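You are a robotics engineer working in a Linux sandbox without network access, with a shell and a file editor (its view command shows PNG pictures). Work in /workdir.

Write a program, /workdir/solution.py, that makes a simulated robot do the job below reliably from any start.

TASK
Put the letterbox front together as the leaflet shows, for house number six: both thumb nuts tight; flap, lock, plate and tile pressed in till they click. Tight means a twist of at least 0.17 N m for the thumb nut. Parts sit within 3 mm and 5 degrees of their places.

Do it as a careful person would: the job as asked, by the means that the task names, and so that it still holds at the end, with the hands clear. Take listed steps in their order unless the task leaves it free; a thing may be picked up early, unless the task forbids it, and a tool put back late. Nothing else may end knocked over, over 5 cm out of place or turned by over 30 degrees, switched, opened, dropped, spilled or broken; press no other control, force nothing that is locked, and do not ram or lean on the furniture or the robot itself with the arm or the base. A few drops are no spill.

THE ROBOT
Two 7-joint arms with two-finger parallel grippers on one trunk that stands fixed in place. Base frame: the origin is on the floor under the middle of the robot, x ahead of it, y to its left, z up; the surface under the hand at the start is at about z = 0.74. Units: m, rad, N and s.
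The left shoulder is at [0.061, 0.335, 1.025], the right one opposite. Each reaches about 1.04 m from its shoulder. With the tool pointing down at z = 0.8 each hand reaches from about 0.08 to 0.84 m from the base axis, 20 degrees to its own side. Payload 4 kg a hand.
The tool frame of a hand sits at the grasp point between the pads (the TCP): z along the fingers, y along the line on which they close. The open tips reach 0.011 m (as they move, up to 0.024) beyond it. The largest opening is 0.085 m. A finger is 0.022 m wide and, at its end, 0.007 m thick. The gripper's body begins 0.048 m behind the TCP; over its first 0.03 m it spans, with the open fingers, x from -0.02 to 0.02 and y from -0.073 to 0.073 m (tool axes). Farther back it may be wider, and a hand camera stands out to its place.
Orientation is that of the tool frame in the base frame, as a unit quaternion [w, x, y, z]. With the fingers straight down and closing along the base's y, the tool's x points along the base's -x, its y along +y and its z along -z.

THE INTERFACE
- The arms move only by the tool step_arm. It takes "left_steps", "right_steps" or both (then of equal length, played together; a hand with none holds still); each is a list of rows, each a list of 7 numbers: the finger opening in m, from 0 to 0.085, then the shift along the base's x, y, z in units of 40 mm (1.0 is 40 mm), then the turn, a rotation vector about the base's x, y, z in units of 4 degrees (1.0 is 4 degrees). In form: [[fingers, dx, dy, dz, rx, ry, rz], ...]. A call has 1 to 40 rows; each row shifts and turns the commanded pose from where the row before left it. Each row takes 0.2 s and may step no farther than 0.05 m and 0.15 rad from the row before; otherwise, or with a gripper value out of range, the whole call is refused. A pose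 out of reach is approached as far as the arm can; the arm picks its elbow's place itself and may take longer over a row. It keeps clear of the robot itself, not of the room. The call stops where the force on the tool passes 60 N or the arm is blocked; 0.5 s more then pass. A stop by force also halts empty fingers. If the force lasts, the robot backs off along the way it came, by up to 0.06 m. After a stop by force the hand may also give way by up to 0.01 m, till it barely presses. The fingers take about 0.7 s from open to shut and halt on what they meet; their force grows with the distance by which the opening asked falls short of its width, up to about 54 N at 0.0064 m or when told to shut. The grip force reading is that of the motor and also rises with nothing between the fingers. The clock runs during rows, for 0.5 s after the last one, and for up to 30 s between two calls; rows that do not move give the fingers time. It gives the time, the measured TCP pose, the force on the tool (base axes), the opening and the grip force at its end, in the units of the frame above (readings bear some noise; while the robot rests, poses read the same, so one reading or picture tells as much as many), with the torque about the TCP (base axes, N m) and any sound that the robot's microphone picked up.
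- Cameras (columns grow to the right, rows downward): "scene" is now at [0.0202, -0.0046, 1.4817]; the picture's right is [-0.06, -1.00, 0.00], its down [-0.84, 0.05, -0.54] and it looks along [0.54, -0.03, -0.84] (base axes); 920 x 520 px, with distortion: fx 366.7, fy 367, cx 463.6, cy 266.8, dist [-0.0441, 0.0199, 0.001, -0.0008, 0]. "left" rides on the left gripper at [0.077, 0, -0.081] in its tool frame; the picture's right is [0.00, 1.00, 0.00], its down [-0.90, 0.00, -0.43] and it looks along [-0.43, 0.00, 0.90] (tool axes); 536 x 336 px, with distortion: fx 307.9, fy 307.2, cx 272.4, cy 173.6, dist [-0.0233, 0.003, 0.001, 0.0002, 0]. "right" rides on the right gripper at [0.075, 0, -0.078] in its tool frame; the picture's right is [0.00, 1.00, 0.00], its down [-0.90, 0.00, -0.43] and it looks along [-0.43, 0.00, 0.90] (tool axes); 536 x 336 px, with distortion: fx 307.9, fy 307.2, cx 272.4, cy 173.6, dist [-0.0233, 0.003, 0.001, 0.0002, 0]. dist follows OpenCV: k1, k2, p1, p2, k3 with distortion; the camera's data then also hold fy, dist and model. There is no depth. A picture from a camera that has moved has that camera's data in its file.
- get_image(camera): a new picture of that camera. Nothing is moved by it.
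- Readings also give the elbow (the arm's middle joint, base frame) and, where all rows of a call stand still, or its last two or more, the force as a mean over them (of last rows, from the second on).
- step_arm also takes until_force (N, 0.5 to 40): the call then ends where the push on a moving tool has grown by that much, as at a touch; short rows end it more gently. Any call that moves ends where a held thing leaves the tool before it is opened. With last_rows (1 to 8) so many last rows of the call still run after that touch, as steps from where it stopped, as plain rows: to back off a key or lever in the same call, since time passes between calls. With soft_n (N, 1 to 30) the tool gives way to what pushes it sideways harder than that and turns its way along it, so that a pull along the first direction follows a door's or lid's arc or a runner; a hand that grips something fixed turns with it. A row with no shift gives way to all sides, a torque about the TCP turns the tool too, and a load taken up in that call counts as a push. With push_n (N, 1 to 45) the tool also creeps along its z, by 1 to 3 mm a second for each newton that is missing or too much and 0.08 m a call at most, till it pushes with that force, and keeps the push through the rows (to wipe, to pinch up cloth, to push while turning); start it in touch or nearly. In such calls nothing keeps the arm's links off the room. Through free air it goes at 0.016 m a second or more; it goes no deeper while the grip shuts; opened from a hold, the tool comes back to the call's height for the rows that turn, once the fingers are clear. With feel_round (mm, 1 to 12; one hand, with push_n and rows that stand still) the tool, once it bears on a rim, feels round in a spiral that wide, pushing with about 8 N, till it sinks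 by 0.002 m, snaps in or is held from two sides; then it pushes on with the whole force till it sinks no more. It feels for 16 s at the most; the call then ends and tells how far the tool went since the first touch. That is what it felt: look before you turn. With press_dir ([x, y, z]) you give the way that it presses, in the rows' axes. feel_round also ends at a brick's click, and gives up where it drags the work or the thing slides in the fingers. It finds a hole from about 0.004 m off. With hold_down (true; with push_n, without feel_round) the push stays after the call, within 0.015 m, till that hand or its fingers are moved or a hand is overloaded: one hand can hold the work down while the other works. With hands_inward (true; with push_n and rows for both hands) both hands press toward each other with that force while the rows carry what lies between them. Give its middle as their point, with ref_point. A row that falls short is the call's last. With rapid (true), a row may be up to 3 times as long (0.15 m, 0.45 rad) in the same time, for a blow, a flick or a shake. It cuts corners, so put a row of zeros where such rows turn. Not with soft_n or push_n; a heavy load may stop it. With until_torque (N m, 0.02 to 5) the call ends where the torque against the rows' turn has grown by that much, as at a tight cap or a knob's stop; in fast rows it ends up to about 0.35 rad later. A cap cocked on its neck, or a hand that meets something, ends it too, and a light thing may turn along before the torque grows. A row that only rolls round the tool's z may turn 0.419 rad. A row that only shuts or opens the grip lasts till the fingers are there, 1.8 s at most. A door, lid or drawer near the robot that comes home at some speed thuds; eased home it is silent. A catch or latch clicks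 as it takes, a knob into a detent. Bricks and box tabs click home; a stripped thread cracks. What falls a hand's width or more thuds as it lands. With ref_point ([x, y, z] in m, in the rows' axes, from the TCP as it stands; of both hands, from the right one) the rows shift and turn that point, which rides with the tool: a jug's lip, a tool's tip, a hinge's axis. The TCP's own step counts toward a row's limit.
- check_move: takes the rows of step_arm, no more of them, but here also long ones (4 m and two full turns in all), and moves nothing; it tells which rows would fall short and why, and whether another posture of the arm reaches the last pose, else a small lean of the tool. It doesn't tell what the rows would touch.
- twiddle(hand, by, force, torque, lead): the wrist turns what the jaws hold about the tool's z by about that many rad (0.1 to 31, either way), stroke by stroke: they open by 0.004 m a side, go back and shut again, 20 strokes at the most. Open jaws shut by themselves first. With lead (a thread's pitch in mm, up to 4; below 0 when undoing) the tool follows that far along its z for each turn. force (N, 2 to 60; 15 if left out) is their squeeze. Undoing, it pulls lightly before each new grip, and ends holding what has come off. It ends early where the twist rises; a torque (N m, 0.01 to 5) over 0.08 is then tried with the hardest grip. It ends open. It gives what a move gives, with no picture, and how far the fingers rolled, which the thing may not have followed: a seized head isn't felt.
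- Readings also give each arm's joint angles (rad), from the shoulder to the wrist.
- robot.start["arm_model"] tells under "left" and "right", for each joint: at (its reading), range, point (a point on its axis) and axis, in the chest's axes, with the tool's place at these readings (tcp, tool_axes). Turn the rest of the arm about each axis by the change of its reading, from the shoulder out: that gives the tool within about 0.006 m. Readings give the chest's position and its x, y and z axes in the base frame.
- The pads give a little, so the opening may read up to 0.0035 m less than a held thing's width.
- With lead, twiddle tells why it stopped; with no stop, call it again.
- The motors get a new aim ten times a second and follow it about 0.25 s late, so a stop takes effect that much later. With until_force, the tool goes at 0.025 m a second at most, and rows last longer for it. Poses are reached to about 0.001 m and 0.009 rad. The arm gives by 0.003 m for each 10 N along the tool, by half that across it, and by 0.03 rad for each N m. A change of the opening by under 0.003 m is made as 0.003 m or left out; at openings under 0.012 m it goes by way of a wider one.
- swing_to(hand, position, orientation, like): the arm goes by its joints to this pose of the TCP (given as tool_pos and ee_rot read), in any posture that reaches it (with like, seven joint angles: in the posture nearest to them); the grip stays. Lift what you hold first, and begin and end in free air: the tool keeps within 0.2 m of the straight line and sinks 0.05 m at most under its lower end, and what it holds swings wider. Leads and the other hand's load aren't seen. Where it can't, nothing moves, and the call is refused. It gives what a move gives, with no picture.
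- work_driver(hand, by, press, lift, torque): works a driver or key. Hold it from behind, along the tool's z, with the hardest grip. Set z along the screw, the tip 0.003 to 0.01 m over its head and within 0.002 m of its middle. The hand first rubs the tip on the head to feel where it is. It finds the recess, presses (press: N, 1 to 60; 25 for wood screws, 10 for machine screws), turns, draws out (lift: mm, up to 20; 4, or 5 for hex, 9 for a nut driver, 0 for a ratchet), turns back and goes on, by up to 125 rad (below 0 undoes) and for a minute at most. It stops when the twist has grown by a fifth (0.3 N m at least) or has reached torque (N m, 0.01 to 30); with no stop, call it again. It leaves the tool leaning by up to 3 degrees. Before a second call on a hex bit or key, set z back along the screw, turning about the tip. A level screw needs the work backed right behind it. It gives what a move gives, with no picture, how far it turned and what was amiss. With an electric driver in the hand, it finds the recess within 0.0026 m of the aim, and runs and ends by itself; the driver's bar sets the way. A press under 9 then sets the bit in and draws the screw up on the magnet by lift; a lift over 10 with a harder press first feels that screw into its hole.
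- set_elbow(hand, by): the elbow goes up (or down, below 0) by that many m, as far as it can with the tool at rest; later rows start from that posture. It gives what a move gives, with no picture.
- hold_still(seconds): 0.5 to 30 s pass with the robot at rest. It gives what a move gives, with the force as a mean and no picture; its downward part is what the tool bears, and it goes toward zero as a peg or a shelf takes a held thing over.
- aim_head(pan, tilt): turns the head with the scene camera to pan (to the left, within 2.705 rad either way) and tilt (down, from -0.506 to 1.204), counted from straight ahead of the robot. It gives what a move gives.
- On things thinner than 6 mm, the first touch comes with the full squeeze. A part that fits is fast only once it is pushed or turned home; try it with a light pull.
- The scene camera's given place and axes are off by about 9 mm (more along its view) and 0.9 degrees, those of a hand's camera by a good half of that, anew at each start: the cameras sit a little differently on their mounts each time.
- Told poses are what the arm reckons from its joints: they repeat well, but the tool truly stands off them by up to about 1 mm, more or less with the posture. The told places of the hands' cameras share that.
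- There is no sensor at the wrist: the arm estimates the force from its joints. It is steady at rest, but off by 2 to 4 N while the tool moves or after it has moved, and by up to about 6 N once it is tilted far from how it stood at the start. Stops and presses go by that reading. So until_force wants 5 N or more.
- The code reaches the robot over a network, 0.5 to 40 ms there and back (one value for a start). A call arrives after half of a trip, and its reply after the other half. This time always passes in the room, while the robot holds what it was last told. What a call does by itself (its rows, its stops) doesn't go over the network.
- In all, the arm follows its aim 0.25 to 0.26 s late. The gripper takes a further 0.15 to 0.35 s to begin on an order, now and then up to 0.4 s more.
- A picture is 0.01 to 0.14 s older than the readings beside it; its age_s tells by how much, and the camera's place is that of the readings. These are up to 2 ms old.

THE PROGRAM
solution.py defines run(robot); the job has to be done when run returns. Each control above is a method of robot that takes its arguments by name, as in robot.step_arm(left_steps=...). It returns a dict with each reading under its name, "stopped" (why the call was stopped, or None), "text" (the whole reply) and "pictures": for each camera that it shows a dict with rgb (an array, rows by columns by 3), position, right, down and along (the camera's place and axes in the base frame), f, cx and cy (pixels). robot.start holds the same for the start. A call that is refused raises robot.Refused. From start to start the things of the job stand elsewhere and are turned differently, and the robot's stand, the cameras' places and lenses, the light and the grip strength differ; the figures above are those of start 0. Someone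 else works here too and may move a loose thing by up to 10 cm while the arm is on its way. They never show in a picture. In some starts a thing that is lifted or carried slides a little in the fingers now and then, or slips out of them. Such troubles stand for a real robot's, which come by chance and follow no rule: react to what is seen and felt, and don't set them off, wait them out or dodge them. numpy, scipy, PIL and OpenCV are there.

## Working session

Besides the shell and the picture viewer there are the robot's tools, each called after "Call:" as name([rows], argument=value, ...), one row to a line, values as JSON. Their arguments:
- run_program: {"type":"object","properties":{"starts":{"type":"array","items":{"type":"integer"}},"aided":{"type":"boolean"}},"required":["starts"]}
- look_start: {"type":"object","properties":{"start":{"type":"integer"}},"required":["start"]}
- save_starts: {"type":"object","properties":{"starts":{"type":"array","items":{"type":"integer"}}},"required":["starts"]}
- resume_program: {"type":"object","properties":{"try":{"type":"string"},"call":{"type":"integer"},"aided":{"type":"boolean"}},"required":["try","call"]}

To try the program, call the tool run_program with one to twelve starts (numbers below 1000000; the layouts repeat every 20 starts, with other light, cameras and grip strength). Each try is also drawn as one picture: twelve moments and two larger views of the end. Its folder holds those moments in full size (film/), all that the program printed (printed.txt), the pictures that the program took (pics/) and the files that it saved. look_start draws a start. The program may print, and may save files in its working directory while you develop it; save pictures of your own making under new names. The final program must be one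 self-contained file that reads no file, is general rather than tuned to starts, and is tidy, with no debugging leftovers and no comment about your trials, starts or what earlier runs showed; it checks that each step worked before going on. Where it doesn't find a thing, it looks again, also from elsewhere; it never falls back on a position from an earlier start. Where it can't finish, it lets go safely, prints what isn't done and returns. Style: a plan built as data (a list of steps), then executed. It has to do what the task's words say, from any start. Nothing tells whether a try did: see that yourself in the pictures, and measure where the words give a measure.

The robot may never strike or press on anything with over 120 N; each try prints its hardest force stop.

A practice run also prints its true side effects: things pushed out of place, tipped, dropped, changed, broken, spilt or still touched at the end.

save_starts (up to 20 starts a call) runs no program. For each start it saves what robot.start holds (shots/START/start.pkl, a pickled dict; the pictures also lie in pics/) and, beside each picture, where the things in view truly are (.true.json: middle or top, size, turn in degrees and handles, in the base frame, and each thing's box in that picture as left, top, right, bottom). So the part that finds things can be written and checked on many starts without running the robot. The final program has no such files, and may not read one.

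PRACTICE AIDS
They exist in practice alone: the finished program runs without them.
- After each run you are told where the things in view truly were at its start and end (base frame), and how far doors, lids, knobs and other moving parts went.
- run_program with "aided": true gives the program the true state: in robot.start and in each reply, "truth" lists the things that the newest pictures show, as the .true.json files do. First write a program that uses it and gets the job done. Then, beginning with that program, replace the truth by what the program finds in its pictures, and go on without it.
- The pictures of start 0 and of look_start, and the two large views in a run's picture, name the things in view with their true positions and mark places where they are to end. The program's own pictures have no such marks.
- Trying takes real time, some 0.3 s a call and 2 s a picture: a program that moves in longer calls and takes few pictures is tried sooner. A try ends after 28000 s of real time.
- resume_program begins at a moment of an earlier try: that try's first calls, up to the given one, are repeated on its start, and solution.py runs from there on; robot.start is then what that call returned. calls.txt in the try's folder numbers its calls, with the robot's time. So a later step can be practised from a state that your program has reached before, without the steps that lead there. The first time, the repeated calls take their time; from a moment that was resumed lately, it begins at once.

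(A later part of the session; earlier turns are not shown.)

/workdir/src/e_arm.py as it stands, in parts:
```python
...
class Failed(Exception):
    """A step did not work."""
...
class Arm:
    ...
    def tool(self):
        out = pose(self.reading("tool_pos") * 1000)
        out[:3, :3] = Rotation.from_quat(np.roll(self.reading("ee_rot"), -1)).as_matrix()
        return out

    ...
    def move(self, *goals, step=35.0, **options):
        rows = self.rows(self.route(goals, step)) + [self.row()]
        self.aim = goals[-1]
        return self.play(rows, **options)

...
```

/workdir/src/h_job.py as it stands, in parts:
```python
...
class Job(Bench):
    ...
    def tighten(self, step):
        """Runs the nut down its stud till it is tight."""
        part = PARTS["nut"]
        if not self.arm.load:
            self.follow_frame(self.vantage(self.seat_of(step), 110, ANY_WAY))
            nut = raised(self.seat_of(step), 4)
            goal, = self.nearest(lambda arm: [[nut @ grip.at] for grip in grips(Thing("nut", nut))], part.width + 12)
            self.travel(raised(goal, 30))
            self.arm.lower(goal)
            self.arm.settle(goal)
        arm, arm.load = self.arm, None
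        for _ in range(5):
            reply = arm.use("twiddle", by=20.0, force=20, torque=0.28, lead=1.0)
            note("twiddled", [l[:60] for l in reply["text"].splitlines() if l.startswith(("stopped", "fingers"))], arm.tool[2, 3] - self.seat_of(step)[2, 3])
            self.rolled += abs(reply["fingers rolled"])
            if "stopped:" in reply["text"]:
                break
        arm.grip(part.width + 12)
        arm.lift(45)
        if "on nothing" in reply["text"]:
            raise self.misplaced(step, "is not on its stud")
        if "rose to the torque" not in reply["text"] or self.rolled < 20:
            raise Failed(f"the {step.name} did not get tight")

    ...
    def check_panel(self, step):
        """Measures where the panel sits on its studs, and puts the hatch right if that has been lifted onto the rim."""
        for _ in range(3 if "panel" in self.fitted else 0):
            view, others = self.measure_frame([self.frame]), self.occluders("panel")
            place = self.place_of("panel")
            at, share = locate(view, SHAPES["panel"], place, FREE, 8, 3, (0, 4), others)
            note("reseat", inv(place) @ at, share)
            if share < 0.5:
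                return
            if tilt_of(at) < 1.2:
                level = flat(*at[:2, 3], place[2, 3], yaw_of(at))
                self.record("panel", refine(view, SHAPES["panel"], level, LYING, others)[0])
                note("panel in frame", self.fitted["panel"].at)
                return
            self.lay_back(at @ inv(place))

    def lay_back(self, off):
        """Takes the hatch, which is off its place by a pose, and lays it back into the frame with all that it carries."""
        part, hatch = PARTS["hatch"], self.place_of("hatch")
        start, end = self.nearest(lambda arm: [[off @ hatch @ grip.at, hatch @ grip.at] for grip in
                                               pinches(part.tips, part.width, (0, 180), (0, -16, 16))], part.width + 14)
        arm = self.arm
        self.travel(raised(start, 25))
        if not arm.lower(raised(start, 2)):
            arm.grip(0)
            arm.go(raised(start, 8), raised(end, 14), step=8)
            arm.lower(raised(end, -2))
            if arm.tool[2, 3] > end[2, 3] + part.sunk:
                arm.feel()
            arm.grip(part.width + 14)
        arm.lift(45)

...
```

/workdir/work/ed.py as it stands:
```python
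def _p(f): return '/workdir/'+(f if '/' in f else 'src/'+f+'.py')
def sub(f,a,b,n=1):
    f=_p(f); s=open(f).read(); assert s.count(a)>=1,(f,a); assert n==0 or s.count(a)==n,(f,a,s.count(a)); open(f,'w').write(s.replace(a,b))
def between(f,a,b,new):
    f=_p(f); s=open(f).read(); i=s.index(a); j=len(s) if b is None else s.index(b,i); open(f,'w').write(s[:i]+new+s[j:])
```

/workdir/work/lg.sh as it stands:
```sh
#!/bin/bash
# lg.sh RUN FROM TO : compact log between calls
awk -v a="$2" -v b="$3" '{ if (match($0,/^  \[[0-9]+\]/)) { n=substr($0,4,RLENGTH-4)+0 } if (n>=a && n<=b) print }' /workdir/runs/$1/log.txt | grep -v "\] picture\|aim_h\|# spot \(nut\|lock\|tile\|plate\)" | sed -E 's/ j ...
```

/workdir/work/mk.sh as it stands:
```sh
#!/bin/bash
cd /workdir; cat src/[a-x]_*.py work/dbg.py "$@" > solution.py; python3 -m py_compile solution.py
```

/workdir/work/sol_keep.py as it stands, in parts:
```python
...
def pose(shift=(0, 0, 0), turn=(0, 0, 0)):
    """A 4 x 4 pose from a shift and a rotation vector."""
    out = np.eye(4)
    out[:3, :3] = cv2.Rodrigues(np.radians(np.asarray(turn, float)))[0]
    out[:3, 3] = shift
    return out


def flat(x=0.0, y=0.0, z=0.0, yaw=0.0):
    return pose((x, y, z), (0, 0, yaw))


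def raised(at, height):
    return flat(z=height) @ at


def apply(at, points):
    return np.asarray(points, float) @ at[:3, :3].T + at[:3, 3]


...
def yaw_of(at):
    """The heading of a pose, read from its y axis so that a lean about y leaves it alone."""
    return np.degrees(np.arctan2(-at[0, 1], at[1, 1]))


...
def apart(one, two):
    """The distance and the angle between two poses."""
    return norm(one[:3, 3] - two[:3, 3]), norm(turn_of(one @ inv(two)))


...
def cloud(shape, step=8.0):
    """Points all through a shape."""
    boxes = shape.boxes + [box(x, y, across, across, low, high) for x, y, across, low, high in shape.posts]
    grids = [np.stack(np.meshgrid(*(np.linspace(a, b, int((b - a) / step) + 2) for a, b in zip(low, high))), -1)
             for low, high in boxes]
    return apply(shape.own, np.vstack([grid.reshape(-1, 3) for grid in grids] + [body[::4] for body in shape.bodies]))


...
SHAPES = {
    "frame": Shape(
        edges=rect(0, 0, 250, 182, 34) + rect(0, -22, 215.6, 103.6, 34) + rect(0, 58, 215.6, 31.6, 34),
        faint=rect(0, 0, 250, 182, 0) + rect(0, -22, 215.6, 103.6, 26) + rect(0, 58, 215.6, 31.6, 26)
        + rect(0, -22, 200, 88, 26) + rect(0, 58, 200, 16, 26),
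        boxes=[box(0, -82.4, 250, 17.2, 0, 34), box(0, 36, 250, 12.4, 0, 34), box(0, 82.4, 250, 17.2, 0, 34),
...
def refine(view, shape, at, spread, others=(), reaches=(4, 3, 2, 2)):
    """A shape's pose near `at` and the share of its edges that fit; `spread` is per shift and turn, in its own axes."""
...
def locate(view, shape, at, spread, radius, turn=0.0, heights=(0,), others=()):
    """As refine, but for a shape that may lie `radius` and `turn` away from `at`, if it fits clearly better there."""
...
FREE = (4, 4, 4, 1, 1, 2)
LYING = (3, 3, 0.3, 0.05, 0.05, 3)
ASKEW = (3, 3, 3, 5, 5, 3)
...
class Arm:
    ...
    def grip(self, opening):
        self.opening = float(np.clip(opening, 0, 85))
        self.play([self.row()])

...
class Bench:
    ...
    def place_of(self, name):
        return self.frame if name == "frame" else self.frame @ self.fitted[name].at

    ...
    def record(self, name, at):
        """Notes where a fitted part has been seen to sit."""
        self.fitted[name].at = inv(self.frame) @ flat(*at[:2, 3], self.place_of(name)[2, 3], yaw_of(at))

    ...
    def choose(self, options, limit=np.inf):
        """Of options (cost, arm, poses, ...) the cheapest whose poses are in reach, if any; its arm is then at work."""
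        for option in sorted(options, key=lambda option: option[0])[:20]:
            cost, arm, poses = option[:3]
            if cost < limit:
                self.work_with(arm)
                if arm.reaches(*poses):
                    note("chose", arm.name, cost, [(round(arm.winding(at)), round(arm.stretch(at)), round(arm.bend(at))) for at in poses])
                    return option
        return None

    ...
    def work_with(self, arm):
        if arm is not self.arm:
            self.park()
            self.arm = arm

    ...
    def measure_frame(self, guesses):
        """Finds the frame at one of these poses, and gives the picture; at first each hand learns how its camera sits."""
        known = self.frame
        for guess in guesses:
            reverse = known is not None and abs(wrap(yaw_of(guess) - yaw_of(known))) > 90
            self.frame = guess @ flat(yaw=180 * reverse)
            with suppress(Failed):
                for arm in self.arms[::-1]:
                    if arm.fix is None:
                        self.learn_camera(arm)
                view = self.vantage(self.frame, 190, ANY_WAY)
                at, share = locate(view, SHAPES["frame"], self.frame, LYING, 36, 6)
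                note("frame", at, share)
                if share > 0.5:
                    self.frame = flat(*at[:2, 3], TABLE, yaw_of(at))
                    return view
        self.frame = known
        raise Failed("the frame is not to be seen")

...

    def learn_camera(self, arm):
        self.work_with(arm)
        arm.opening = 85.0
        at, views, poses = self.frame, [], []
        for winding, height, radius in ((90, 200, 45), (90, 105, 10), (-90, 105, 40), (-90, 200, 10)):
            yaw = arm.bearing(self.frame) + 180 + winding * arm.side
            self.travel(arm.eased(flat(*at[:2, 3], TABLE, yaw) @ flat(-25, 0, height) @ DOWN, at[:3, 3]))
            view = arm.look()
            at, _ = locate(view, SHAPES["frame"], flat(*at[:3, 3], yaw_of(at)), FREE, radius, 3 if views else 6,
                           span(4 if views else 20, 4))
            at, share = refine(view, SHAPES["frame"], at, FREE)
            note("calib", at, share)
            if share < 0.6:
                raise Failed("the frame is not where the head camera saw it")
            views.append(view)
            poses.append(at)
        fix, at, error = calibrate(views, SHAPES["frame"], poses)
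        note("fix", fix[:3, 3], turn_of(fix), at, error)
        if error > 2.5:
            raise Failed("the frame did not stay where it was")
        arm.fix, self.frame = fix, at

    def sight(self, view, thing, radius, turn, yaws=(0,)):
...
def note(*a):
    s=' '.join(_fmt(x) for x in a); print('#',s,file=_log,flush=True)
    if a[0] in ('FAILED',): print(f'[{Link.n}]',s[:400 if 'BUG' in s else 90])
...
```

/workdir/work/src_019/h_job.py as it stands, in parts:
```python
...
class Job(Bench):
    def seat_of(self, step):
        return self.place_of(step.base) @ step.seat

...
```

```bash
cd /workdir; cp -r src work/src_024; cat > work/e19.py <<'E'
from ed import *
sub('g_bench','''                for arm in self.arms[::-1]:
                    if arm.fix is None:
                        self.learn_camera(arm)
''','''                if self.arms[0].fix is None:
                    self.learn_cameras()
''')
between('g_bench','    def learn_camera(self, arm):','        self.work_with(arm)\n        arm.opening = 85.0','''    def learn_cameras(self):
        """Finds how each hand's camera sits, from pictures of the frame, on whose place both must then agree."""
        arms = self.arms[::-1]
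        fixes, places = zip(*map(self.learn_camera, arms))
        if apart(*places)[0] > 5:
            raise Failed("the hands do not agree on where the frame is")
        for arm, fix in zip(arms, fixes):
            arm.fix = fix

    def learn_camera(self, arm):
        """Looks at the frame from two sides, first from high enough to see both its ends; gives the fix and its pose."""
''')
sub('g_bench','((90, 200, 45), (90, 105, 10), (-90, 105, 40), (-90, 200, 10))','((90, 200, 45), (90, 105, 10), (-90, 200, 40), (-90, 105, 10))')
sub('g_bench','''        arm.fix, self.frame = fix, at
''','''        self.frame = at
        return fix, at
''')
between('h_job','''            place = self.place_of("panel")
            at, share = locate(view, SHAPES["panel"], place, FREE''','''    def lay_back(self''','''            shape, place = SHAPES["panel"], self.place_of("panel")
            at, _ = locate(view, shape, place, ASKEW, 14, 3, (0, 4, 8), others)
            at, share = refine(view, shape, at, ASKEW, others)
            note("reseat", inv(place) @ at, share)
            if share < 0.5:
                return
            if (apply(at, cloud(shape)) - apply(place, cloud(shape)))[:, 2].max() < 6:
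                self.record("panel", refine(view, shape, flat(*at[:2, 3], place[2, 3], yaw_of(at)), LYING, others)[0])
                note("panel in frame", self.fitted["panel"].at)
                return
            self.lay_back(at @ inv(place))

''')
sub('h_job','''            if "stopped:" in reply["text"]:
                break
''','''            if "stopped:" in reply["text"]:
                break
            arm.move(raised(arm.tool, self.seat_of(step)[2, 3] + 32 - arm.tool[2, 3]))     # keeps the tips off the panel
''')
E
cd work && python3 e19.py && cd .. && grep -n "def tighten" -A26 src/h_job.py | tail -18; grep -n "def use" -A5 src/e_arm.py
```

```text
364-            self.arm.settle(goal)
365-        arm, arm.load = self.arm, None
366-        for _ in range(5):
367-            reply = arm.use("twiddle", by=20.0, force=20, torque=0.28, lead=1.0)
368-            note("twiddled", [l[:60] for l in reply["text"].splitlines() if l.startswith(("stopped", "fingers"))], arm.tool[2, 3] - self.seat_of(step)[2, 3])
369-            self.rolled += abs(reply["fingers rolled"])
370-            if "stopped:" in reply["text"]:
371-                break
372-            arm.move(raised(arm.tool, self.seat_of(step)[2, 3] + 32 - arm.tool[2, 3]))     # keeps the tips off the panel
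373-        arm.grip(part.width + 12)
374-        arm.lift(45)
375-        if "on nothing" in reply["text"]:
376-            raise self.misplaced(step, "is not on its stud")
377-        if "rose to the torque" not in reply["text"] or self.rolled < 20:
378-            raise Failed(f"the {step.name} did not get tight")
379-
380-    def turn_keyway(self, step):
381-        """Turns the lock, which stands in its hole, till its keyway runs as in the leaflet."""
173:    def use(self, control, **arguments):
174-        """Runs one of the robot's own routines with this hand."""
175-        self.aim = None
176-        return self.link.call(control, hand=self.name, **arguments)
177-
178-    def swing(self, at, bend):
```

```bash
cd /workdir; cat > work/e20.py <<'E'
from ed import *
sub('h_job','''            self.rolled += abs(reply["fingers rolled"])
''','''            self.rolled += abs(reply["fingers rolled"])
            arm.grip(part.width + 12)
''')
sub('h_job','''off the panel
        arm.grip(part.width + 12)
''','''off the panel
''')
E
cd work && python3 e20.py && cd .. && bash work/mk.sh
```

```text
(no output)
```

Call:
run_program(starts=[70,71,72,73,74,75,76,77,78,79], aided=true)

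```text
start 70: the program ran to its end; ended at 830 s after 321 calls; force stops 0; side effects: none; picture: runs/026_start70/film.png
truly, at the start (base frame, m): letterbox frame middle [0.485, -0.031, 0.757], turned -94.0 degrees; letterbox hatch middle [0.589, 0.249, 0.753], turned -68.0 degrees; face panel middle [0.439, 0.277, 0.756], turned -91.0 degrees; slot flap middle [0.323, -0.045, 0.75], turned -94.0 degrees; thumb nut middle [0.499, -0.296, 0.75], turned 3.0 degrees; thumb nut middle [0.416, -0.299, 0.75], turned -105.0 degrees; lock barrel middle [0.355, -0.28, 0.751], turned -114.0 degrees; mail plate middle [0.661, 0.018, 0.747], turned -144.0 degrees; number tile middle [0.433, -0.243, 0.747], turned 170.0 degrees; panel rest middle [0.439, 0.277, 0.746], turned -91.0 degrees; letterbox leaflet middle [0.816, 0.053, 0.873], turned -88.0 degrees
truly, at the end (base frame, m): letterbox frame middle [0.485, -0.032, 0.757], turned -94.0 degrees; letterbox hatch middle [0.463, -0.03, 0.779], turned -94.0 degrees; face panel middle [0.451, -0.029, 0.78], turned -94.0 degrees; slot flap middle [0.543, -0.036, 0.777], turned -94.0 degrees; thumb nut middle [0.457, 0.057, 0.794], turned 14.0 degrees; thumb nut middle [0.445, -0.115, 0.794], turned -97.0 degrees; lock barrel middle [0.443, -0.031, 0.781], turned 85.0 degrees; mail plate middle [0.462, 0.011, 0.788], turned -94.0 degrees; number tile middle [0.448, -0.075, 0.788], turned -94.0 degrees; boxwood sprig middle [0.521, 0.45, 0.815], turned -90.0 degrees; boxwood sprig middle [0.521, 0.53, 0.815], turned -90.0 degrees; pot lid middle [0.395, 0.49, 0.762], turned -90.0 degrees; brass pot middle [0.395, 0.64, 0.771], turned -90.0 degrees; boxwood sprig middle [0.601, 0.45, 0.815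], turned -90.0 degrees; boxwood sprig middle [0.601, 0.53, 0.815], turned -90.0 degrees; sprig block middle [0.56, 0.49, 0.76], turned -90.0 degrees

start 71: the program ran to its end; ended at 843 s after 316 calls; force stops 0; side effects: none; picture: runs/026_start71/film.png
truly, at the start (base frame, m): letterbox frame middle [0.417, 0.102, 0.757], turned -1.0 degrees; letterbox hatch middle [0.485, 0.366, 0.753], turned 78.0 degrees; face panel middle [0.327, 0.359, 0.756], turned -79.0 degrees; slot flap middle [0.235, 0.132, 0.75], turned -86.0 degrees; thumb nut middle [0.35, -0.106, 0.75], turned 70.0 degrees; thumb nut middle [0.363, -0.182, 0.75], turned -77.0 degrees; lock barrel middle [0.252, -0.184, 0.751], turned -46.0 degrees; mail plate middle [0.423, -0.055, 0.747], turned 26.0 degrees; number tile middle [0.532, -0.159, 0.747], turned -169.0 degrees; panel rest middle [0.327, 0.359, 0.746], turned -79.0 degrees; boxwood sprig middle [0.501, 0.55, 0.815], turned -90.0 degrees; letterbox leaflet middle [0.73, -0.004, 0.873], turned -86.0 degrees; boxwood sprig middle [0.421, 0.55, 0.815], turned -90.0 degrees
truly, at the end (base frame, m): letterbox frame middle [0.419, 0.103, 0.757], turned 0.0 degrees; letterbox hatch middle [0.42, 0.081, 0.779], turned 0.0 degrees; face panel middle [0.42, 0.069, 0.78], turned 0.0 degrees; slot flap middle [0.419, 0.161, 0.777], turned 0.0 degrees; thumb nut middle [0.334, 0.069, 0.794], turned 86.0 degrees; thumb nut middle [0.506, 0.07, 0.794], turned -91.0 degrees; lock barrel middle [0.423, 0.061, 0.783], turned 1.0 degrees; mail plate middle [0.379, 0.077, 0.788], turned 0.0 degrees; number tile middle [0.466, 0.07, 0.788], turned 0.0 degrees; boxwood sprig middle [0.421, 0.55, 0.815], turned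 -90.0 degrees; boxwood sprig middle [0.421, 0.63, 0.815], turned -90.0 degrees; boxwood sprig middle [0.501, 0.55, 0.815], turned -90.0 degrees; pot lid middle [0.295, 0.59, 0.762], turned -90.0 degrees; boxwood sprig middle [0.501, 0.63, 0.815], turned -90.0 degrees; panel rest middle [0.327, 0.359, 0.746], turned -79.0 degrees; sprig block middle [0.46, 0.59, 0.76], turned -90.0 degrees

start 72: the program ran to its end; ended at 968 s after 399 calls; force stops 0; side effects: none; picture: runs/026_start72/film.png
truly, at the start (base frame, m): letterbox frame middle [0.534, 0.043, 0.757], turned -174.0 degrees; letterbox hatch middle [0.593, 0.334, 0.753], turned -93.0 degrees; face panel middle [0.412, 0.352, 0.756], turned -123.0 degrees; slot flap middle [0.333, 0.098, 0.75], turned 80.0 degrees; thumb nut middle [0.456, -0.133, 0.75], turned -63.0 degrees; thumb nut middle [0.454, -0.213, 0.75], turned -100.0 degrees; lock barrel middle [0.647, -0.125, 0.751], turned 180.0 degrees; mail plate middle [0.568, -0.098, 0.747], turned -175.0 degrees; number tile middle [0.605, -0.212, 0.747], turned -131.0 degrees; panel rest middle [0.412, 0.352, 0.746], turned -123.0 degrees; boxwood sprig middle [0.521, 0.55, 0.815], turned -90.0 degrees; boxwood sprig middle [0.601, 0.55, 0.815], turned -90.0 degrees; letterbox leaflet middle [0.832, 0.033, 0.873], turned -89.0 degrees
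truly, at the end (base frame, m): letterbox frame middle [0.537, 0.04, 0.757], turned -173.0 degrees; letterbox hatch middle [0.534, 0.061, 0.779], turned -173.0 degrees; face panel middle [0.533, 0.073, 0.78], turned -173.0 degrees; slot flap middle [0.544, -0.018, 0.777], turned -173.0 degrees; thumb nut middle [0.617, 0.084, 0.794], turned -75.0 degrees; thumb nut middle [0.447, 0.062, 0.794], turned -82.0 degrees; lock barrel middle [0.528, 0.08, 0.781], turned -172.0 degrees; mail plate middle [0.574, 0.07, 0.788], turned -173.0 degrees; number tile middle [0.487, 0.067, 0.788], turned -173.0 degrees; boxwood sprig middle [0.521, 0.55, 0.815], turned -90.0 degrees; pot lid middle [0.395, 0.59, 0.762], turned -90.0 degrees; boxwood sprig middle [0.521, 0.63, 0.815], turned -90.0 degrees; panel rest middle [0.412, 0.352, 0.746], turned -123.0 degrees; boxwood sprig middle [0.601, 0.55, 0.815], turned -90.0 degrees; boxwood sprig middle [0.601, 0.63, 0.815], turned -90.0 degrees; brass pot middle [0.395, 0.74, 0.771], turned -90.0 degrees
[80] FAILED hatch the left hand did not get clear: stopped in row 3 (left hand): the held thing

start 73: the program ran to its end; ended at 923 s after 363 calls; force stops 0; side effects: none; picture: runs/026_start73/film.png
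truly, at the start (base frame, m): letterbox frame middle [0.45, 0.042, 0.757], turned -91.0 degrees; letterbox hatch middle [0.489, 0.309, 0.753], turned -99.0 degrees; face panel middle [0.282, 0.335, 0.756], turned -84.0 degrees; slot flap middle [0.289, 0.094, 0.75], turned -106.0 degrees; thumb nut middle [0.287, -0.085, 0.75], turned 94.0 degrees; thumb nut middle [0.291, -0.18, 0.75], turned -50.0 degrees; lock barrel middle [0.461, -0.152, 0.751], turned 73.0 degrees; mail plate middle [0.357, -0.209, 0.747], turned 6.0 degrees; number tile middle [0.474, -0.209, 0.747], turned -106.0 degrees; letterbox leaflet middle [0.689, 0.162, 0.873], turned -87.0 degrees; panel rest middle [0.282, 0.335, 0.746], turned -84.0 degrees
truly, at the end (base frame, m): letterbox frame middle [0.449, 0.041, 0.757], turned -91.0 degrees; letterbox hatch middle [0.428, 0.042, 0.779], turned -91.0 degrees; face panel middle [0.416, 0.042, 0.78], turned -91.0 degrees; slot flap middle [0.507, 0.04, 0.777], turned -91.0 degrees; thumb nut middle [0.418, 0.129, 0.794], turned 76.0 degrees; thumb nut middle [0.414, -0.043, 0.794], turned -37.0 degrees; lock barrel middle [0.408, 0.04, 0.781], turned 89.0 degrees; mail plate middle [0.425, 0.083, 0.788], turned -91.0 degrees; number tile middle [0.415, -0.004, 0.788], turned -91.0 degrees; boxwood sprig middle [0.421, 0.55, 0.815], turned -90.0 degrees; boxwood sprig middle [0.421, 0.63, 0.815], turned -90.0 degrees; boxwood sprig middle [0.501, 0.55, 0.815], turned -90.0 degrees; pot lid middle [0.295, 0.59, 0.762], turned -90.0 degrees; boxwood sprig middle [0.501, 0.63, 0.815], turned -90.0 degrees; panel rest middle [0.283, 0.336, 0.746], turned -84.0 degrees; sprig block middle [0.46, 0.59, 0.76], turned -90.0 degrees

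start 74: the program ran to its end; ended at 998 s after 404 calls; force stops 0; side effects: none; picture: runs/026_start74/film.png
truly, at the start (base frame, m): letterbox frame middle [0.517, -0.041, 0.757], turned -88.0 degrees; letterbox hatch middle [0.576, 0.281, 0.753], turned -109.0 degrees; face panel middle [0.426, 0.252, 0.756], turned -87.0 degrees; slot flap middle [0.373, -0.071, 0.75], turned -82.0 degrees; thumb nut middle [0.344, -0.254, 0.75], turned -85.0 degrees; thumb nut middle [0.414, -0.286, 0.75], turned -82.0 degrees; lock barrel middle [0.463, -0.262, 0.751], turned -57.0 degrees; mail plate middle [0.646, -0.075, 0.747], turned 87.0 degrees; number tile middle [0.722, -0.301, 0.747], turned -103.0 degrees; panel rest middle [0.426, 0.252, 0.746], turned -87.0 degrees; letterbox leaflet middle [0.789, -0.023, 0.873], turned -90.0 degrees; boxwood sprig middle [0.521, 0.45, 0.815], turned -90.0 degrees
truly, at the end (base frame, m): letterbox frame middle [0.524, -0.051, 0.757], turned -82.0 degrees; letterbox hatch middle [0.502, -0.054, 0.779], turned -82.0 degrees; face panel middle [0.49, -0.056, 0.78], turned -82.0 degrees; slot flap middle [0.581, -0.043, 0.777], turned -82.0 degrees; thumb nut middle [0.502, -0.141, 0.794], turned -88.0 degrees; thumb nut middle [0.477, 0.03, 0.794], turned -56.0 degrees; lock barrel middle [0.482, -0.06, 0.781], turned -82.0 degrees; mail plate middle [0.492, -0.014, 0.788], turned -82.0 degrees; number tile middle [0.496, -0.101, 0.788], turned -81.0 degrees; boxwood sprig middle [0.521, 0.45, 0.815], turned -90.0 degrees; boxwood sprig middle [0.521, 0.53, 0.815], turned -90.0 degrees; pot lid middle [0.395, 0.49, 0.762], turned -90.0 degrees; brass pot middle [0.395, 0.64, 0.771], turned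 -90.0 degrees; boxwood sprig middle [0.601, 0.45, 0.815], turned -90.0 degrees; boxwood sprig middle [0.601, 0.53, 0.815], turned -90.0 degrees; sprig block middle [0.56, 0.49, 0.76], turned -90.0 degrees
[93] FAILED hatch the frame is not where it was

start 75: the program ran to its end; ended at 884 s after 341 calls; force stops 0; side effects: none; picture: runs/026_start75/film.png
truly, at the start (base frame, m): letterbox frame middle [0.382, 0.027, 0.757], turned -92.0 degrees; letterbox hatch middle [0.469, 0.326, 0.753], turned 83.0 degrees; face panel middle [0.333, 0.282, 0.756], turned -96.0 degrees; slot flap middle [0.235, 0.118, 0.75], turned -101.0 degrees; thumb nut middle [0.266, -0.149, 0.75], turned -114.0 degrees; thumb nut middle [0.407, -0.277, 0.75], turned -103.0 degrees; lock barrel middle [0.46, -0.153, 0.751], turned 59.0 degrees; mail plate middle [0.523, 0.002, 0.747], turned -93.0 degrees; number tile middle [0.54, -0.304, 0.747], turned -174.0 degrees; letterbox leaflet middle [0.679, 0.046, 0.873], turned -89.0 degrees; panel rest middle [0.333, 0.282, 0.746], turned -96.0 degrees
truly, at the end (base frame, m): letterbox frame middle [0.375, 0.021, 0.757], turned -95.0 degrees; letterbox hatch middle [0.353, 0.023, 0.779], turned -95.0 degrees; face panel middle [0.341, 0.024, 0.78], turned -95.0 degrees; slot flap middle [0.433, 0.015, 0.777], turned -95.0 degrees; thumb nut middle [0.349, 0.109, 0.794], turned -101.0 degrees; thumb nut middle [0.333, -0.062, 0.794], turned -95.0 degrees; lock barrel middle [0.332, 0.021, 0.782], turned 85.0 degrees; mail plate middle [0.353, 0.064, 0.788], turned -95.0 degrees; number tile middle [0.337, -0.022, 0.788], turned -96.0 degrees; boxwood sprig middle [0.421, 0.5, 0.815], turned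 -90.0 degrees; boxwood sprig middle [0.421, 0.58, 0.815], turned -90.0 degrees; boxwood sprig middle [0.501, 0.5, 0.815], turned -90.0 degrees; boxwood sprig middle [0.501, 0.58, 0.815], turned -90.0 degrees; pot lid middle [0.295, 0.54, 0.762], turned -90.0 degrees; sprig block middle [0.46, 0.54, 0.76], turned -90.0 degrees; brass pot middle [0.295, 0.69, 0.771], turned -90.0 degrees

start 76: the program ran to its end; ended at 864 s after 352 calls; force stops 0; side effects: none; picture: runs/026_start76/film.png
truly, at the start (base frame, m): letterbox frame middle [0.542, 0.007, 0.757], turned -177.0 degrees; letterbox hatch middle [0.622, 0.263, 0.753], turned 84.0 degrees; face panel middle [0.498, 0.288, 0.756], turned -94.0 degrees; slot flap middle [0.341, 0.048, 0.75], turned 105.0 degrees; thumb nut middle [0.374, -0.138, 0.75], turned -128.0 degrees; thumb nut middle [0.461, -0.15, 0.75], turned -126.0 degrees; lock barrel middle [0.352, -0.235, 0.751], turned -85.0 degrees; mail plate middle [0.564, -0.273, 0.747], turned -160.0 degrees; number tile middle [0.603, -0.177, 0.747], turned -95.0 degrees; panel rest middle [0.498, 0.288, 0.746], turned -94.0 degrees; boxwood sprig middle [0.521, 0.5, 0.815], turned -90.0 degrees; boxwood sprig middle [0.601, 0.5, 0.815], turned -90.0 degrees
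truly, at the end (base frame, m): letterbox frame middle [0.54, 0.01, 0.757], turned -177.0 degrees; letterbox hatch middle [0.538, 0.032, 0.779], turned -177.0 degrees; face panel middle [0.538, 0.044, 0.78], turned -177.0 degrees; slot flap middle [0.543, -0.048, 0.777], turned -177.0 degrees; thumb nut middle [0.624, 0.049, 0.794], turned -149.0 degrees; thumb nut middle [0.452, 0.039, 0.794], turned -113.0 degrees; lock barrel middle [0.534, 0.052, 0.781], turned 3.0 degrees; mail plate middle [0.579, 0.038, 0.788], turned -177.0 degrees; number tile middle [0.492, 0.042, 0.788], turned -177.0 degrees; boxwood sprig middle [0.521, 0.5, 0.815], turned -90.0 degrees; boxwood sprig middle [0.521, 0.58, 0.815], turned -90.0 degrees; pot lid middle [0.395, 0.54, 0.762], turned -90.0 degrees; boxwood sprig middle [0.601, 0.5, 0.815], turned -90.0 degrees; brass pot middle [0.395, 0.69, 0.771], turned -90.0 degrees; boxwood sprig middle [0.601, 0.58, 0.815], turned -90.0 degrees; sprig block middle [0.56, 0.54, 0.76], turned -90.0 degrees

start 77: the program ran to its end; ended at 862 s after 324 calls; force stops 0; side effects: none; picture: runs/026_start77/film.png
truly, at the start (base frame, m): letterbox frame middle [0.396, -0.035, 0.757], turned 71.0 degrees; letterbox hatch middle [0.514, 0.254, 0.753], turned 100.0 degrees; face panel middle [0.342, 0.256, 0.756], turned -120.0 degrees; slot flap middle [0.595, -0.033, 0.75], turned 73.0 degrees; thumb nut middle [0.393, -0.219, 0.75], turned 155.0 degrees; thumb nut middle [0.347, -0.319, 0.75], turned -86.0 degrees; lock barrel middle [0.541, -0.215, 0.751], turned 14.0 degrees; mail plate middle [0.336, -0.25, 0.747], turned -63.0 degrees; number tile middle [0.447, -0.262, 0.747], turned 168.0 degrees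; panel rest middle [0.342, 0.256, 0.746], turned -120.0 degrees; boxwood sprig middle [0.471, 0.45, 0.815], turned -90.0 degrees; letterbox leaflet middle [0.778, 0.073, 0.873], turned -89.0 degrees; boxwood sprig middle [0.551, 0.45, 0.815], turned -90.0 degrees
truly, at the end (base frame, m): letterbox frame middle [0.392, -0.034, 0.757], turned 70.0 degrees; letterbox hatch middle [0.413, -0.042, 0.779], turned 70.0 degrees; face panel middle [0.424, -0.047, 0.78], turned 70.0 degrees; slot flap middle [0.338, -0.014, 0.777], turned 70.0 degrees; thumb nut middle [0.395, -0.127, 0.794], turned 148.0 degrees; thumb nut middle [0.454, 0.035, 0.794], turned -52.0 degrees; lock barrel middle [0.433, -0.046, 0.782], turned 70.0 degrees; mail plate middle [0.402, -0.082, 0.788], turned 70.0 degrees; number tile middle [0.44, -0.003, 0.788], turned 69.0 degrees; boxwood sprig middle [0.471, 0.45, 0.815], turned -90.0 degrees; boxwood sprig middle [0.471, 0.53, 0.815], turned -90.0 degrees; pot lid middle [0.345, 0.49, 0.762], turned -90.0 degrees; boxwood sprig middle [0.551, 0.45, 0.815], turned -90.0 degrees; boxwood sprig middle [0.551, 0.53, 0.815], turned -90.0 degrees; brass pot middle [0.345, 0.64, 0.771], turned -90.0 degrees; sprig block middle [0.51, 0.49, 0.76], turned -90.0 degrees

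start 78: the program ran to its end; ended at 1034 s after 428 calls; force stops 0; side effects: none; picture: runs/026_start78/film.png
truly, at the start (base frame, m): letterbox frame middle [0.481, 0.052, 0.757], turned -91.0 degrees; letterbox hatch middle [0.558, 0.346, 0.753], turned 79.0 degrees; face panel middle [0.363, 0.329, 0.756], turned -107.0 degrees; slot flap middle [0.336, 0.034, 0.75], turned -97.0 degrees; thumb nut middle [0.457, -0.124, 0.75], turned -69.0 degrees; thumb nut middle [0.402, -0.163, 0.75], turned -77.0 degrees; lock barrel middle [0.533, -0.12, 0.751], turned -166.0 degrees; mail plate middle [0.708, -0.046, 0.747], turned -9.0 degrees; number tile middle [0.597, -0.165, 0.747], turned 116.0 degrees; panel rest middle [0.363, 0.329, 0.746], turned -107.0 degrees; letterbox leaflet middle [0.801, 0.227, 0.873], turned -90.0 degrees; boxwood sprig middle [0.521, 0.55, 0.815], turned -90.0 degrees; boxwood sprig middle [0.601, 0.55, 0.815], turned -90.0 degrees; boxwood sprig middle [0.521, 0.63, 0.815], turned -90.0 degrees; sprig block middle [0.56, 0.59, 0.76], turned -90.0 degrees
truly, at the end (base frame, m): letterbox frame middle [0.481, 0.053, 0.757], turned -91.0 degrees; letterbox hatch middle [0.459, 0.054, 0.779], turned -91.0 degrees; face panel middle [0.448, 0.055, 0.78], turned -91.0 degrees; slot flap middle [0.539, 0.052, 0.777], turned -91.0 degrees; thumb nut middle [0.448, 0.14, 0.794], turned -56.0 degrees; thumb nut middle [0.446, -0.032, 0.794], turned -93.0 degrees; lock barrel middle [0.439, 0.051, 0.781], turned 89.0 degrees; mail plate middle [0.456, 0.096, 0.788], turned -91.0 degrees; number tile middle [0.447, 0.009, 0.788], turned -91.0 degrees; boxwood sprig middle [0.521, 0.55, 0.815], turned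 -90.0 degrees; boxwood sprig middle [0.521, 0.63, 0.815], turned -90.0 degrees; pot lid middle [0.395, 0.59, 0.762], turned -90.0 degrees; panel rest middle [0.363, 0.329, 0.746], turned -107.0 degrees; boxwood sprig middle [0.601, 0.55, 0.815], turned -90.0 degrees; boxwood sprig middle [0.601, 0.63, 0.815], turned -90.0 degrees; brass pot middle [0.395, 0.74, 0.771], turned -90.0 degrees
[81] FAILED hatch the left hand did not get there: stopped in row 19 (left hand): the held thin
[372] FAILED tile the right hand did not get there: stopped in row 4 (right hand): the held thin

start 79: the program ran to its end; ended at 900 s after 361 calls; force stops 1, the hardest at 60 N; side effects: none; picture: runs/026_start79/film.png
truly, at the start (base frame, m): letterbox frame middle [0.395, 0.131, 0.757], turned -87.0 degrees; letterbox hatch middle [0.468, 0.428, 0.753], turned -94.0 degrees; face panel middle [0.312, 0.385, 0.756], turned -98.0 degrees; slot flap middle [0.235, 0.094, 0.75], turned -82.0 degrees; thumb nut middle [0.215, -0.049, 0.75], turned -93.0 degrees; thumb nut middle [0.39, -0.154, 0.75], turned 57.0 degrees; lock barrel middle [0.217, -0.192, 0.751], turned 135.0 degrees; mail plate middle [0.535, -0.086, 0.747], turned 156.0 degrees; number tile middle [0.443, -0.092, 0.747], turned 44.0 degrees; boxwood sprig middle [0.501, 0.6, 0.815], turned -90.0 degrees; letterbox leaflet middle [0.728, 0.037, 0.873], turned -98.0 degrees; boxwood sprig middle [0.421, 0.6, 0.815], turned -90.0 degrees; panel rest middle [0.312, 0.385, 0.746], turned -98.0 degrees; boxwood sprig middle [0.501, 0.68, 0.815], turned -90.0 degrees; sprig block middle [0.46, 0.64, 0.76], turned -90.0 degrees
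truly, at the end (base frame, m): letterbox frame middle [0.391, 0.13, 0.757], turned -89.0 degrees; letterbox hatch middle [0.368, 0.129, 0.779], turned -89.0 degrees; face panel middle [0.355, 0.128, 0.78], turned -89.0 degrees; slot flap middle [0.449, 0.132, 0.777], turned -89.0 degrees; thumb nut middle [0.354, 0.215, 0.794], turned -114.0 degrees; thumb nut middle [0.358, 0.043, 0.794], turned 58.0 degrees; lock barrel middle [0.348, 0.126, 0.781], turned 91.0 degrees; mail plate middle [0.362, 0.169, 0.788], turned -89.0 degrees; number tile middle [0.356, 0.082, 0.789], turned -88.0 degrees; boxwood sprig middle [0.421, 0.6, 0.815], turned -90.0 degrees; boxwood sprig middle [0.421, 0.68, 0.815], turned -90.0 degrees; boxwood sprig middle [0.501, 0.6, 0.815], turned -90.0 degrees; panel rest middle [0.312, 0.385, 0.746], turned -98.0 degrees; pot lid middle [0.295, 0.64, 0.762], turned -90.0 degrees; boxwood sprig middle [0.501, 0.68, 0.815], turned -90.0 degrees; sprig block middle [0.46, 0.64, 0.76], turned -90.0 degrees
```

```bash
cd /workdir; ls runs/026_start71 | grep -v "^p[0-9]"; cat runs/026_start71/printed.txt | head; grep -n "STEP lock" -A200 runs/026_start71/log.txt | grep "keyway\|pushed\|landed\|snap\|confirm" | cut -c1-200 | head; grep -h "passed its limit" -B3 runs/026_start79/log.txt | cut -c1-220; grep -h "twiddled" runs/026_*/log.txt | awk '{print $NF}' | tr '\n' ' '
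```

```text
calls.txt
film
film.png
log.txt
pics
printed.txt
solution.py
322-# landed 17.72 [-0.3 0.4 17.7 0.2 0.0 0.2]
333-# keyway 0.34 0.44
341-  [237] 726.5 step_ r  [421.7 61.4 821.5 0.2 0.3 -88.7] F [-1.7, -1.8, 8.6] w 0.0 j [0.5 0.9 -0.6 1.5 0.6 1.0 0.3] ['heard: snap']
342-# pushed -1.10 [-1.7 -1.8 8.6] -3.10 1
349-# confirm lock [0.6 -1.0 0.0 0.0 0.0 0.0] 0.76 1.17 1.79 None
382-# landed 1.30 [0.3 0.4 1.3 -0.4 0.0 -0.1]
388-  [270] 769.7 step_ r  [378.3 77.8 808.7 0.3 0.2 -179.4] F [-3.1, -5.6, 19.4] w 24.1 j [0.5 0.9 -0.7 1.5 0.6 1.0 -1.4] ['heard: snap']
389-# pushed -0.40 [-3.1 -5.6 19.4] -1.60 1
397-# confirm plate [0.8 0.4 -0.0 -0.0 -0.0 -0.0] 1.00 0.90 0.01 0.69
430-# landed 4.06 [0.1 0.3 4.1 -0.1 -0.0 -0.0]
# landed 3.33 [-0.6 0.5 3.3 -0.0 -0.0 -0.1]
  [69] picture left
# base [396.7 130.9 739.9 0.0 -0.0 -86.6] 1.00
  [70] 129.3 step_ l {'push_n': 12, 'feel_round': 3, 'press_dir': [0, 0, -1]} [450.6 132.9 798.9 -0.2 -1.5 91.6] F [4.0, 2.8, -0.7] w 12.0 j [-0.1 0.9 -1.0 1.8 1.0 1.0 0.2] ['the left tool went since the first touch: [-0
30.20 28.00 31.50 29.90 27.80 31.60 30.40 26.60 31.90 29.30 28.20 29.90 29.40 31.30 30.80 28.80 31.70 32.20 30.40 30.50 30.60 29.10 30.50 31.00 29.90 30.30 31.80 28.70 30.30 30.90 28.80 29.40 33.60 31.90 32.00 31.90 30.40 30.80 31.40 29.70 32.40 32.90 28.20 29.30 31.20 27.10 29.10 29.60 31.30 29.00 30.20 27.80 29.60 31.70 30.30 29.90 31.20 30.70 27.80 31.20 
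```

View /workdir/runs/026_start71/film.png

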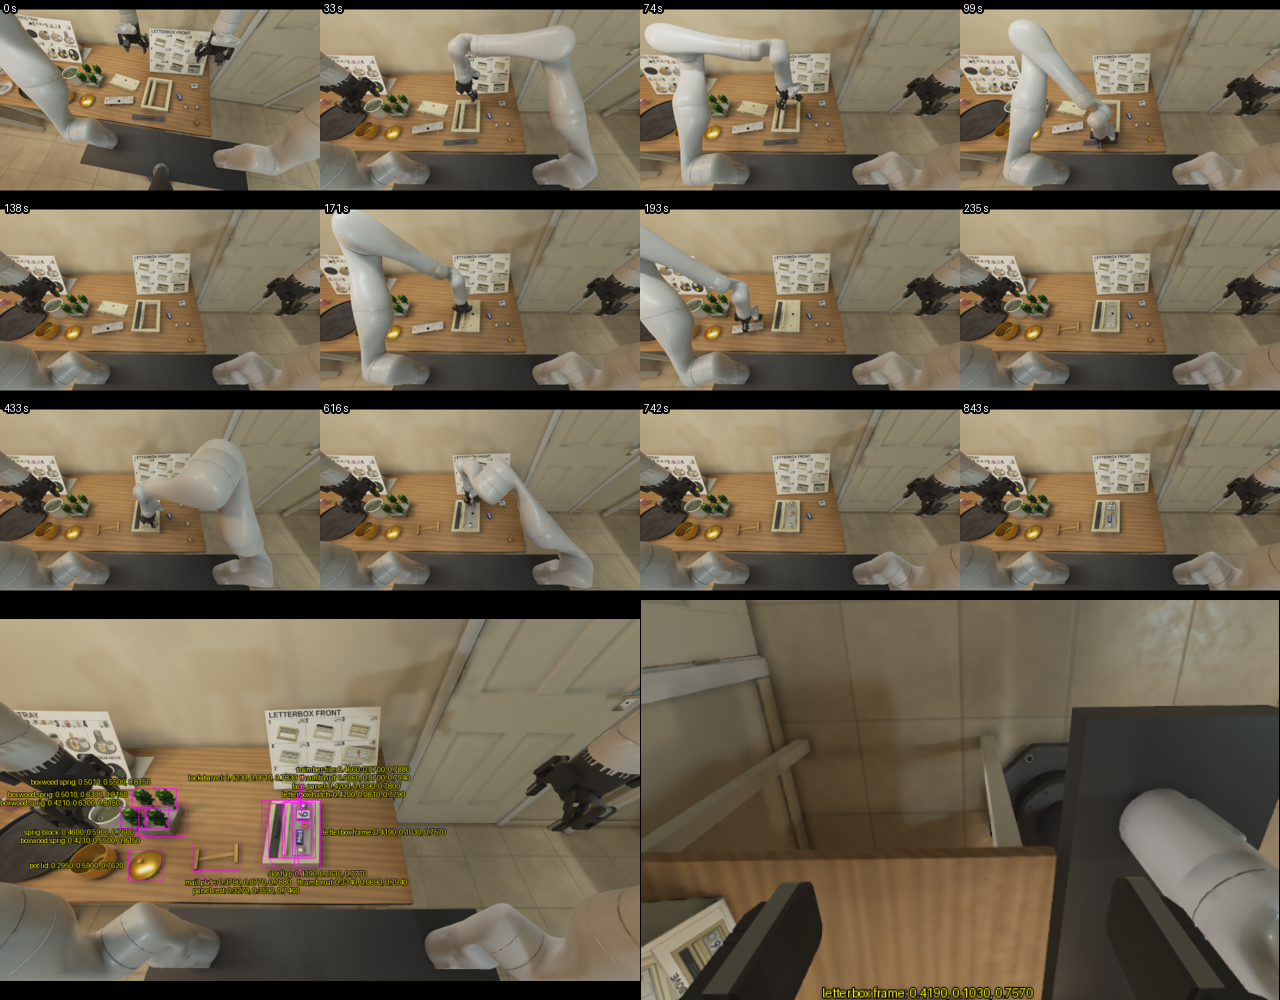

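```bash
cd /workdir; cp solution.py work/sol_keep.py; bash work/lg.sh 026_start79 50 76 330 | cut -c1-330; bash work/lg.sh 026_start71 233 240
cat > solution.py <<'E'
import numpy as np
def run(robot):
    for k in range(5):
        r=robot.step_arm(right_steps=[[0,0,0,-2.5/40,0,0,0],[0,0,0,0,0,0,0]])
        p=robot.get_image(camera='right')
        print(r['right_tool_pos'],r['right_ft_force'],[l for l in r['text'].splitlines() if l.startswith(('heard','stopped'))],[x['centre'] for x in p['truth'] if x['name'].startswith('lock')])
    r=robot.step_arm(right_steps=[[0,0,0,1,0,0,0],[0.08,0,0,0.5,0,0,0]])
    p=robot.get_image(camera='right')
    print([x['centre'] for x in p['truth'] if x['name'].startswith('lock')])
E
```

```text
[50] 106.2 l  [454.6 134.9 802.7 -0.1 0.5 93.3] F [-0.5, 2.7, 6.8] w 12.0 
[51] 107.1 l  [454.7 135.0 802.5 -0.1 0.4 93.3] F [-3.4, 3.8, 16.1] w 12.0 
[52] 108.0 l  [454.7 135.0 802.3 0.1 0.2 93.3] F [-4.5, 4.7, 22.0] w 12.0 
[53] 109.0 l  [454.7 135.0 802.3 0.1 0.2 93.3] F [-5.5, 5.2, 25.7] w 12.0 
[54] 109.9 l  [454.7 135.0 802.2 0.1 0.2 93.3] F [-6.3, 6.1, 32.6] w 12.0 
[55] 110.8 l  [454.7 135.0 802.2 0.0 0.2 93.3] F [-7.7, 7.4, 39.1] w 12.0 
[56] 111.7 l  [454.6 135.0 802.2 0.0 0.2 93.3] F [-8.8, 8.3, 42.6] w 12.0 
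[57] 112.6 l  [454.6 135.0 802.2 -0.1 0.1 93.3] F [-9.7, 9.0, 49.7] w 12.0 
[58] 113.5 l  [454.6 135.0 802.2 -0.1 0.1 93.3] F [-10.8, 10.3, 53.7] w 12.0 
# pushed -0.90 [-10.8 10.3 53.7] -1.80 0
[59] 114.4 l  [454.8 134.5 800.5 0.4 -1.1 93.3] F [0.1, 0.3, 2.5] w 12.0 
[60] 115.3 l  [454.4 135.0 814.7 0.4 -0.6 93.3] F [0.6, -0.5, -1.5] w 12.0 
[61] 117.8 l  [458.0 69.0 857.2 -0.0 -0.5 93.4] F [-0.1, -0.1, -0.7] w 12.0 
# held flap [0.1 0.0 0.6 -0.0 -0.4 0.1] 0.94
# base [396.7 130.8 739.9 0.0 -0.0 -86.7] 1.00
[63] 120.5 l  [454.1 134.0 815.4 -0.0 -0.2 93.8] F [-0.2, -1.2, -0.7] w 12.0 
# held flap [0.2 0.1 0.7 -0.0 -0.4 0.0] 0.95
[65] 121.5 l  [454.0 133.8 814.0 -0.0 -0.2 93.2] F [-0.1, -1.4, -0.5] w 12.0 
[66] 122.3 l  [454.2 135.1 813.8 -0.0 -0.2 93.2] F [0.2, -1.6, -0.4] w 12.0 
[67] 123.3 l  [454.1 133.8 812.9 -0.0 -0.2 93.2] F [0.1, -1.2, -0.3] w 12.0 
[68] 124.9 l UF [454.6 134.8 802.0 -0.0 -0.2 93.2] F [-0.2, 0.8, 0.3] w 12.0 ["stopped in row 6 (left hand): touch
# landed 3.33 [-0.6 0.5 3.3 -0.0 -0.0 -0.1]
# base [396.7 130.9 739.9 0.0 -0.0 -86.6] 1.00
[70] 129.3 l {'push_n': 12, 'feel_round': 3, 'press_dir': [0, 0, -1]} [450.6 132.9 798.9 -0.2 -1.5 91.6] F [4.0, 2.8, -0.7] w 12.0 ['the left tool went since the first touch: [-0.0042, -0.0017, -0.002]', 'heard: snap', 'stopped in row 3 (left hand): the force on the tool passed its limit at 60 N (the readings are from after the 
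# felt 0.24 [0.4 -3.6 0.2 0.2 1.3 -1.8]
# pushed -0.70 [4.0 2.8 -0.7] 0.00 1
[71] 130.2 l  [450.6 132.9 798.9 -0.2 -1.5 91.6] F [3.9, 2.9, -0.4] w 12.0 
[72] 131.7 l  [450.6 132.8 798.9 -0.2 -1.5 91.6] F [-0.7, 0.2, 0.7] w 20.0 
[73] 133.1 l  [447.9 132.2 844.1 0.6 -1.3 92.0] F [0.0, 0.1, -0.1] w 20.0 
# chose left 1.27 [(-56, 502, 57)]
[75] 135.3 l  [456.2 98.5 916.2 -0.1 -0.1 93.3] F [-0.9, -1.1, 0.3] w 84.8 
# base [393.0 130.6 739.6 0.0 -0.0 -88.6] 1.00
# confirm flap [0.5 0.7 0.1 -0.0 -0.0 -0.1] 0.55 6.56 1.71 None
# chose left 1.36 [(-34, 520, 62)]
[233] 721.6 r  [421.3 61.5 841.2 -0.0 -0.2 -88.7] F [0.0, 1.3, -0.6] w 0.0 
[234] 723.8 r UF [421.8 62.0 824.6 0.1 -0.1 -88.7] F [-0.1, 0.2, -1.1] w 0.0 ["stopped in row 9 (right hand): touch
[235] 724.7 r  [421.8 61.7 824.6 0.2 0.3 -88.7] F [-0.5, -1.0, 5.5] w 0.0 
[236] 725.6 r  [421.8 61.5 824.4 0.2 0.3 -88.7] F [-1.2, -2.2, 9.1] w 0.0 
[237] 726.5 r  [421.7 61.4 821.5 0.2 0.3 -88.7] F [-1.7, -1.8, 8.6] w 0.0 ['heard: snap']
# pushed -1.10 [-1.7 -1.8 8.6] -3.10 1
[238] 727.5 r  [421.7 61.2 821.5 0.1 0.4 -88.7] F [0.6, 0.5, -0.9] w 0.0 
[239] 728.8 r  [422.3 61.8 861.7 0.1 0.4 -88.7] F [0.4, 0.9, -1.0] w 0.0 
# chose right 1.47 [(41, 584, 62)]
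```

Call:
resume_program(try="026_start71", call=237, aided=true)

```text
start 71: the program ran to its end; ended at 733 s after 12 calls; force stops 0; side effects: none; picture: runs/027_start71/film.png
truly, at the start (base frame, m): letterbox frame middle [0.417, 0.102, 0.757], turned -1.0 degrees; letterbox hatch middle [0.485, 0.366, 0.753], turned 78.0 degrees; face panel middle [0.327, 0.359, 0.756], turned -79.0 degrees; slot flap middle [0.235, 0.132, 0.75], turned -86.0 degrees; thumb nut middle [0.35, -0.106, 0.75], turned 70.0 degrees; thumb nut middle [0.363, -0.182, 0.75], turned -77.0 degrees; lock barrel middle [0.252, -0.184, 0.751], turned -46.0 degrees; mail plate middle [0.423, -0.055, 0.747], turned 26.0 degrees; number tile middle [0.532, -0.159, 0.747], turned -169.0 degrees; panel rest middle [0.327, 0.359, 0.746], turned -79.0 degrees; boxwood sprig middle [0.501, 0.55, 0.815], turned -90.0 degrees; letterbox leaflet middle [0.73, -0.004, 0.873], turned -86.0 degrees; boxwood sprig middle [0.421, 0.55, 0.815], turned -90.0 degrees
truly, at the end (base frame, m): letterbox frame middle [0.419, 0.103, 0.757], turned 0.0 degrees; letterbox hatch middle [0.419, 0.081, 0.779], turned 0.0 degrees; face panel middle [0.42, 0.069, 0.78], turned 0.0 degrees; slot flap middle [0.419, 0.161, 0.777], turned 0.0 degrees; thumb nut middle [0.333, 0.069, 0.794], turned 86.0 degrees; thumb nut middle [0.505, 0.069, 0.794], turned -91.0 degrees; lock barrel middle [0.422, 0.061, 0.781], turned 1.0 degrees; mail plate middle [0.423, -0.055, 0.747], turned 26.0 degrees; number tile middle [0.532, -0.159, 0.747], turned -169.0 degrees; boxwood sprig middle [0.421, 0.55, 0.815], turned -90.0 degrees; boxwood sprig middle [0.421, 0.63, 0.815], turned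 -90.0 degrees; letterbox leaflet middle [0.73, -0.004, 0.873], turned -86.0 degrees; boxwood sprig middle [0.501, 0.55, 0.815], turned -90.0 degrees; panel rest middle [0.327, 0.359, 0.746], turned -79.0 degrees; pot lid middle [0.295, 0.59, 0.762], turned -90.0 degrees; boxwood sprig middle [0.501, 0.63, 0.815], turned -90.0 degrees
[0.4217, 0.0614, 0.8203] [-2.4, -2.8, 11.6] [] [[0.422, 0.061, 0.781]]
[0.4216, 0.0614, 0.8202] [-3.2, -3.8, 15.5] [] [[0.422, 0.061, 0.781]]
[0.4216, 0.0614, 0.8202] [-5.6, -5.7, 21.1] [] [[0.422, 0.061, 0.781]]
[0.4216, 0.0614, 0.8202] [-6.4, -6.7, 24.7] [] [[0.422, 0.061, 0.781]]
[0.4216, 0.0614, 0.8201] [-7.4, -8.2, 30.1] [] [[0.422, 0.061, 0.781]]
[[0.422, 0.061, 0.781]]
```

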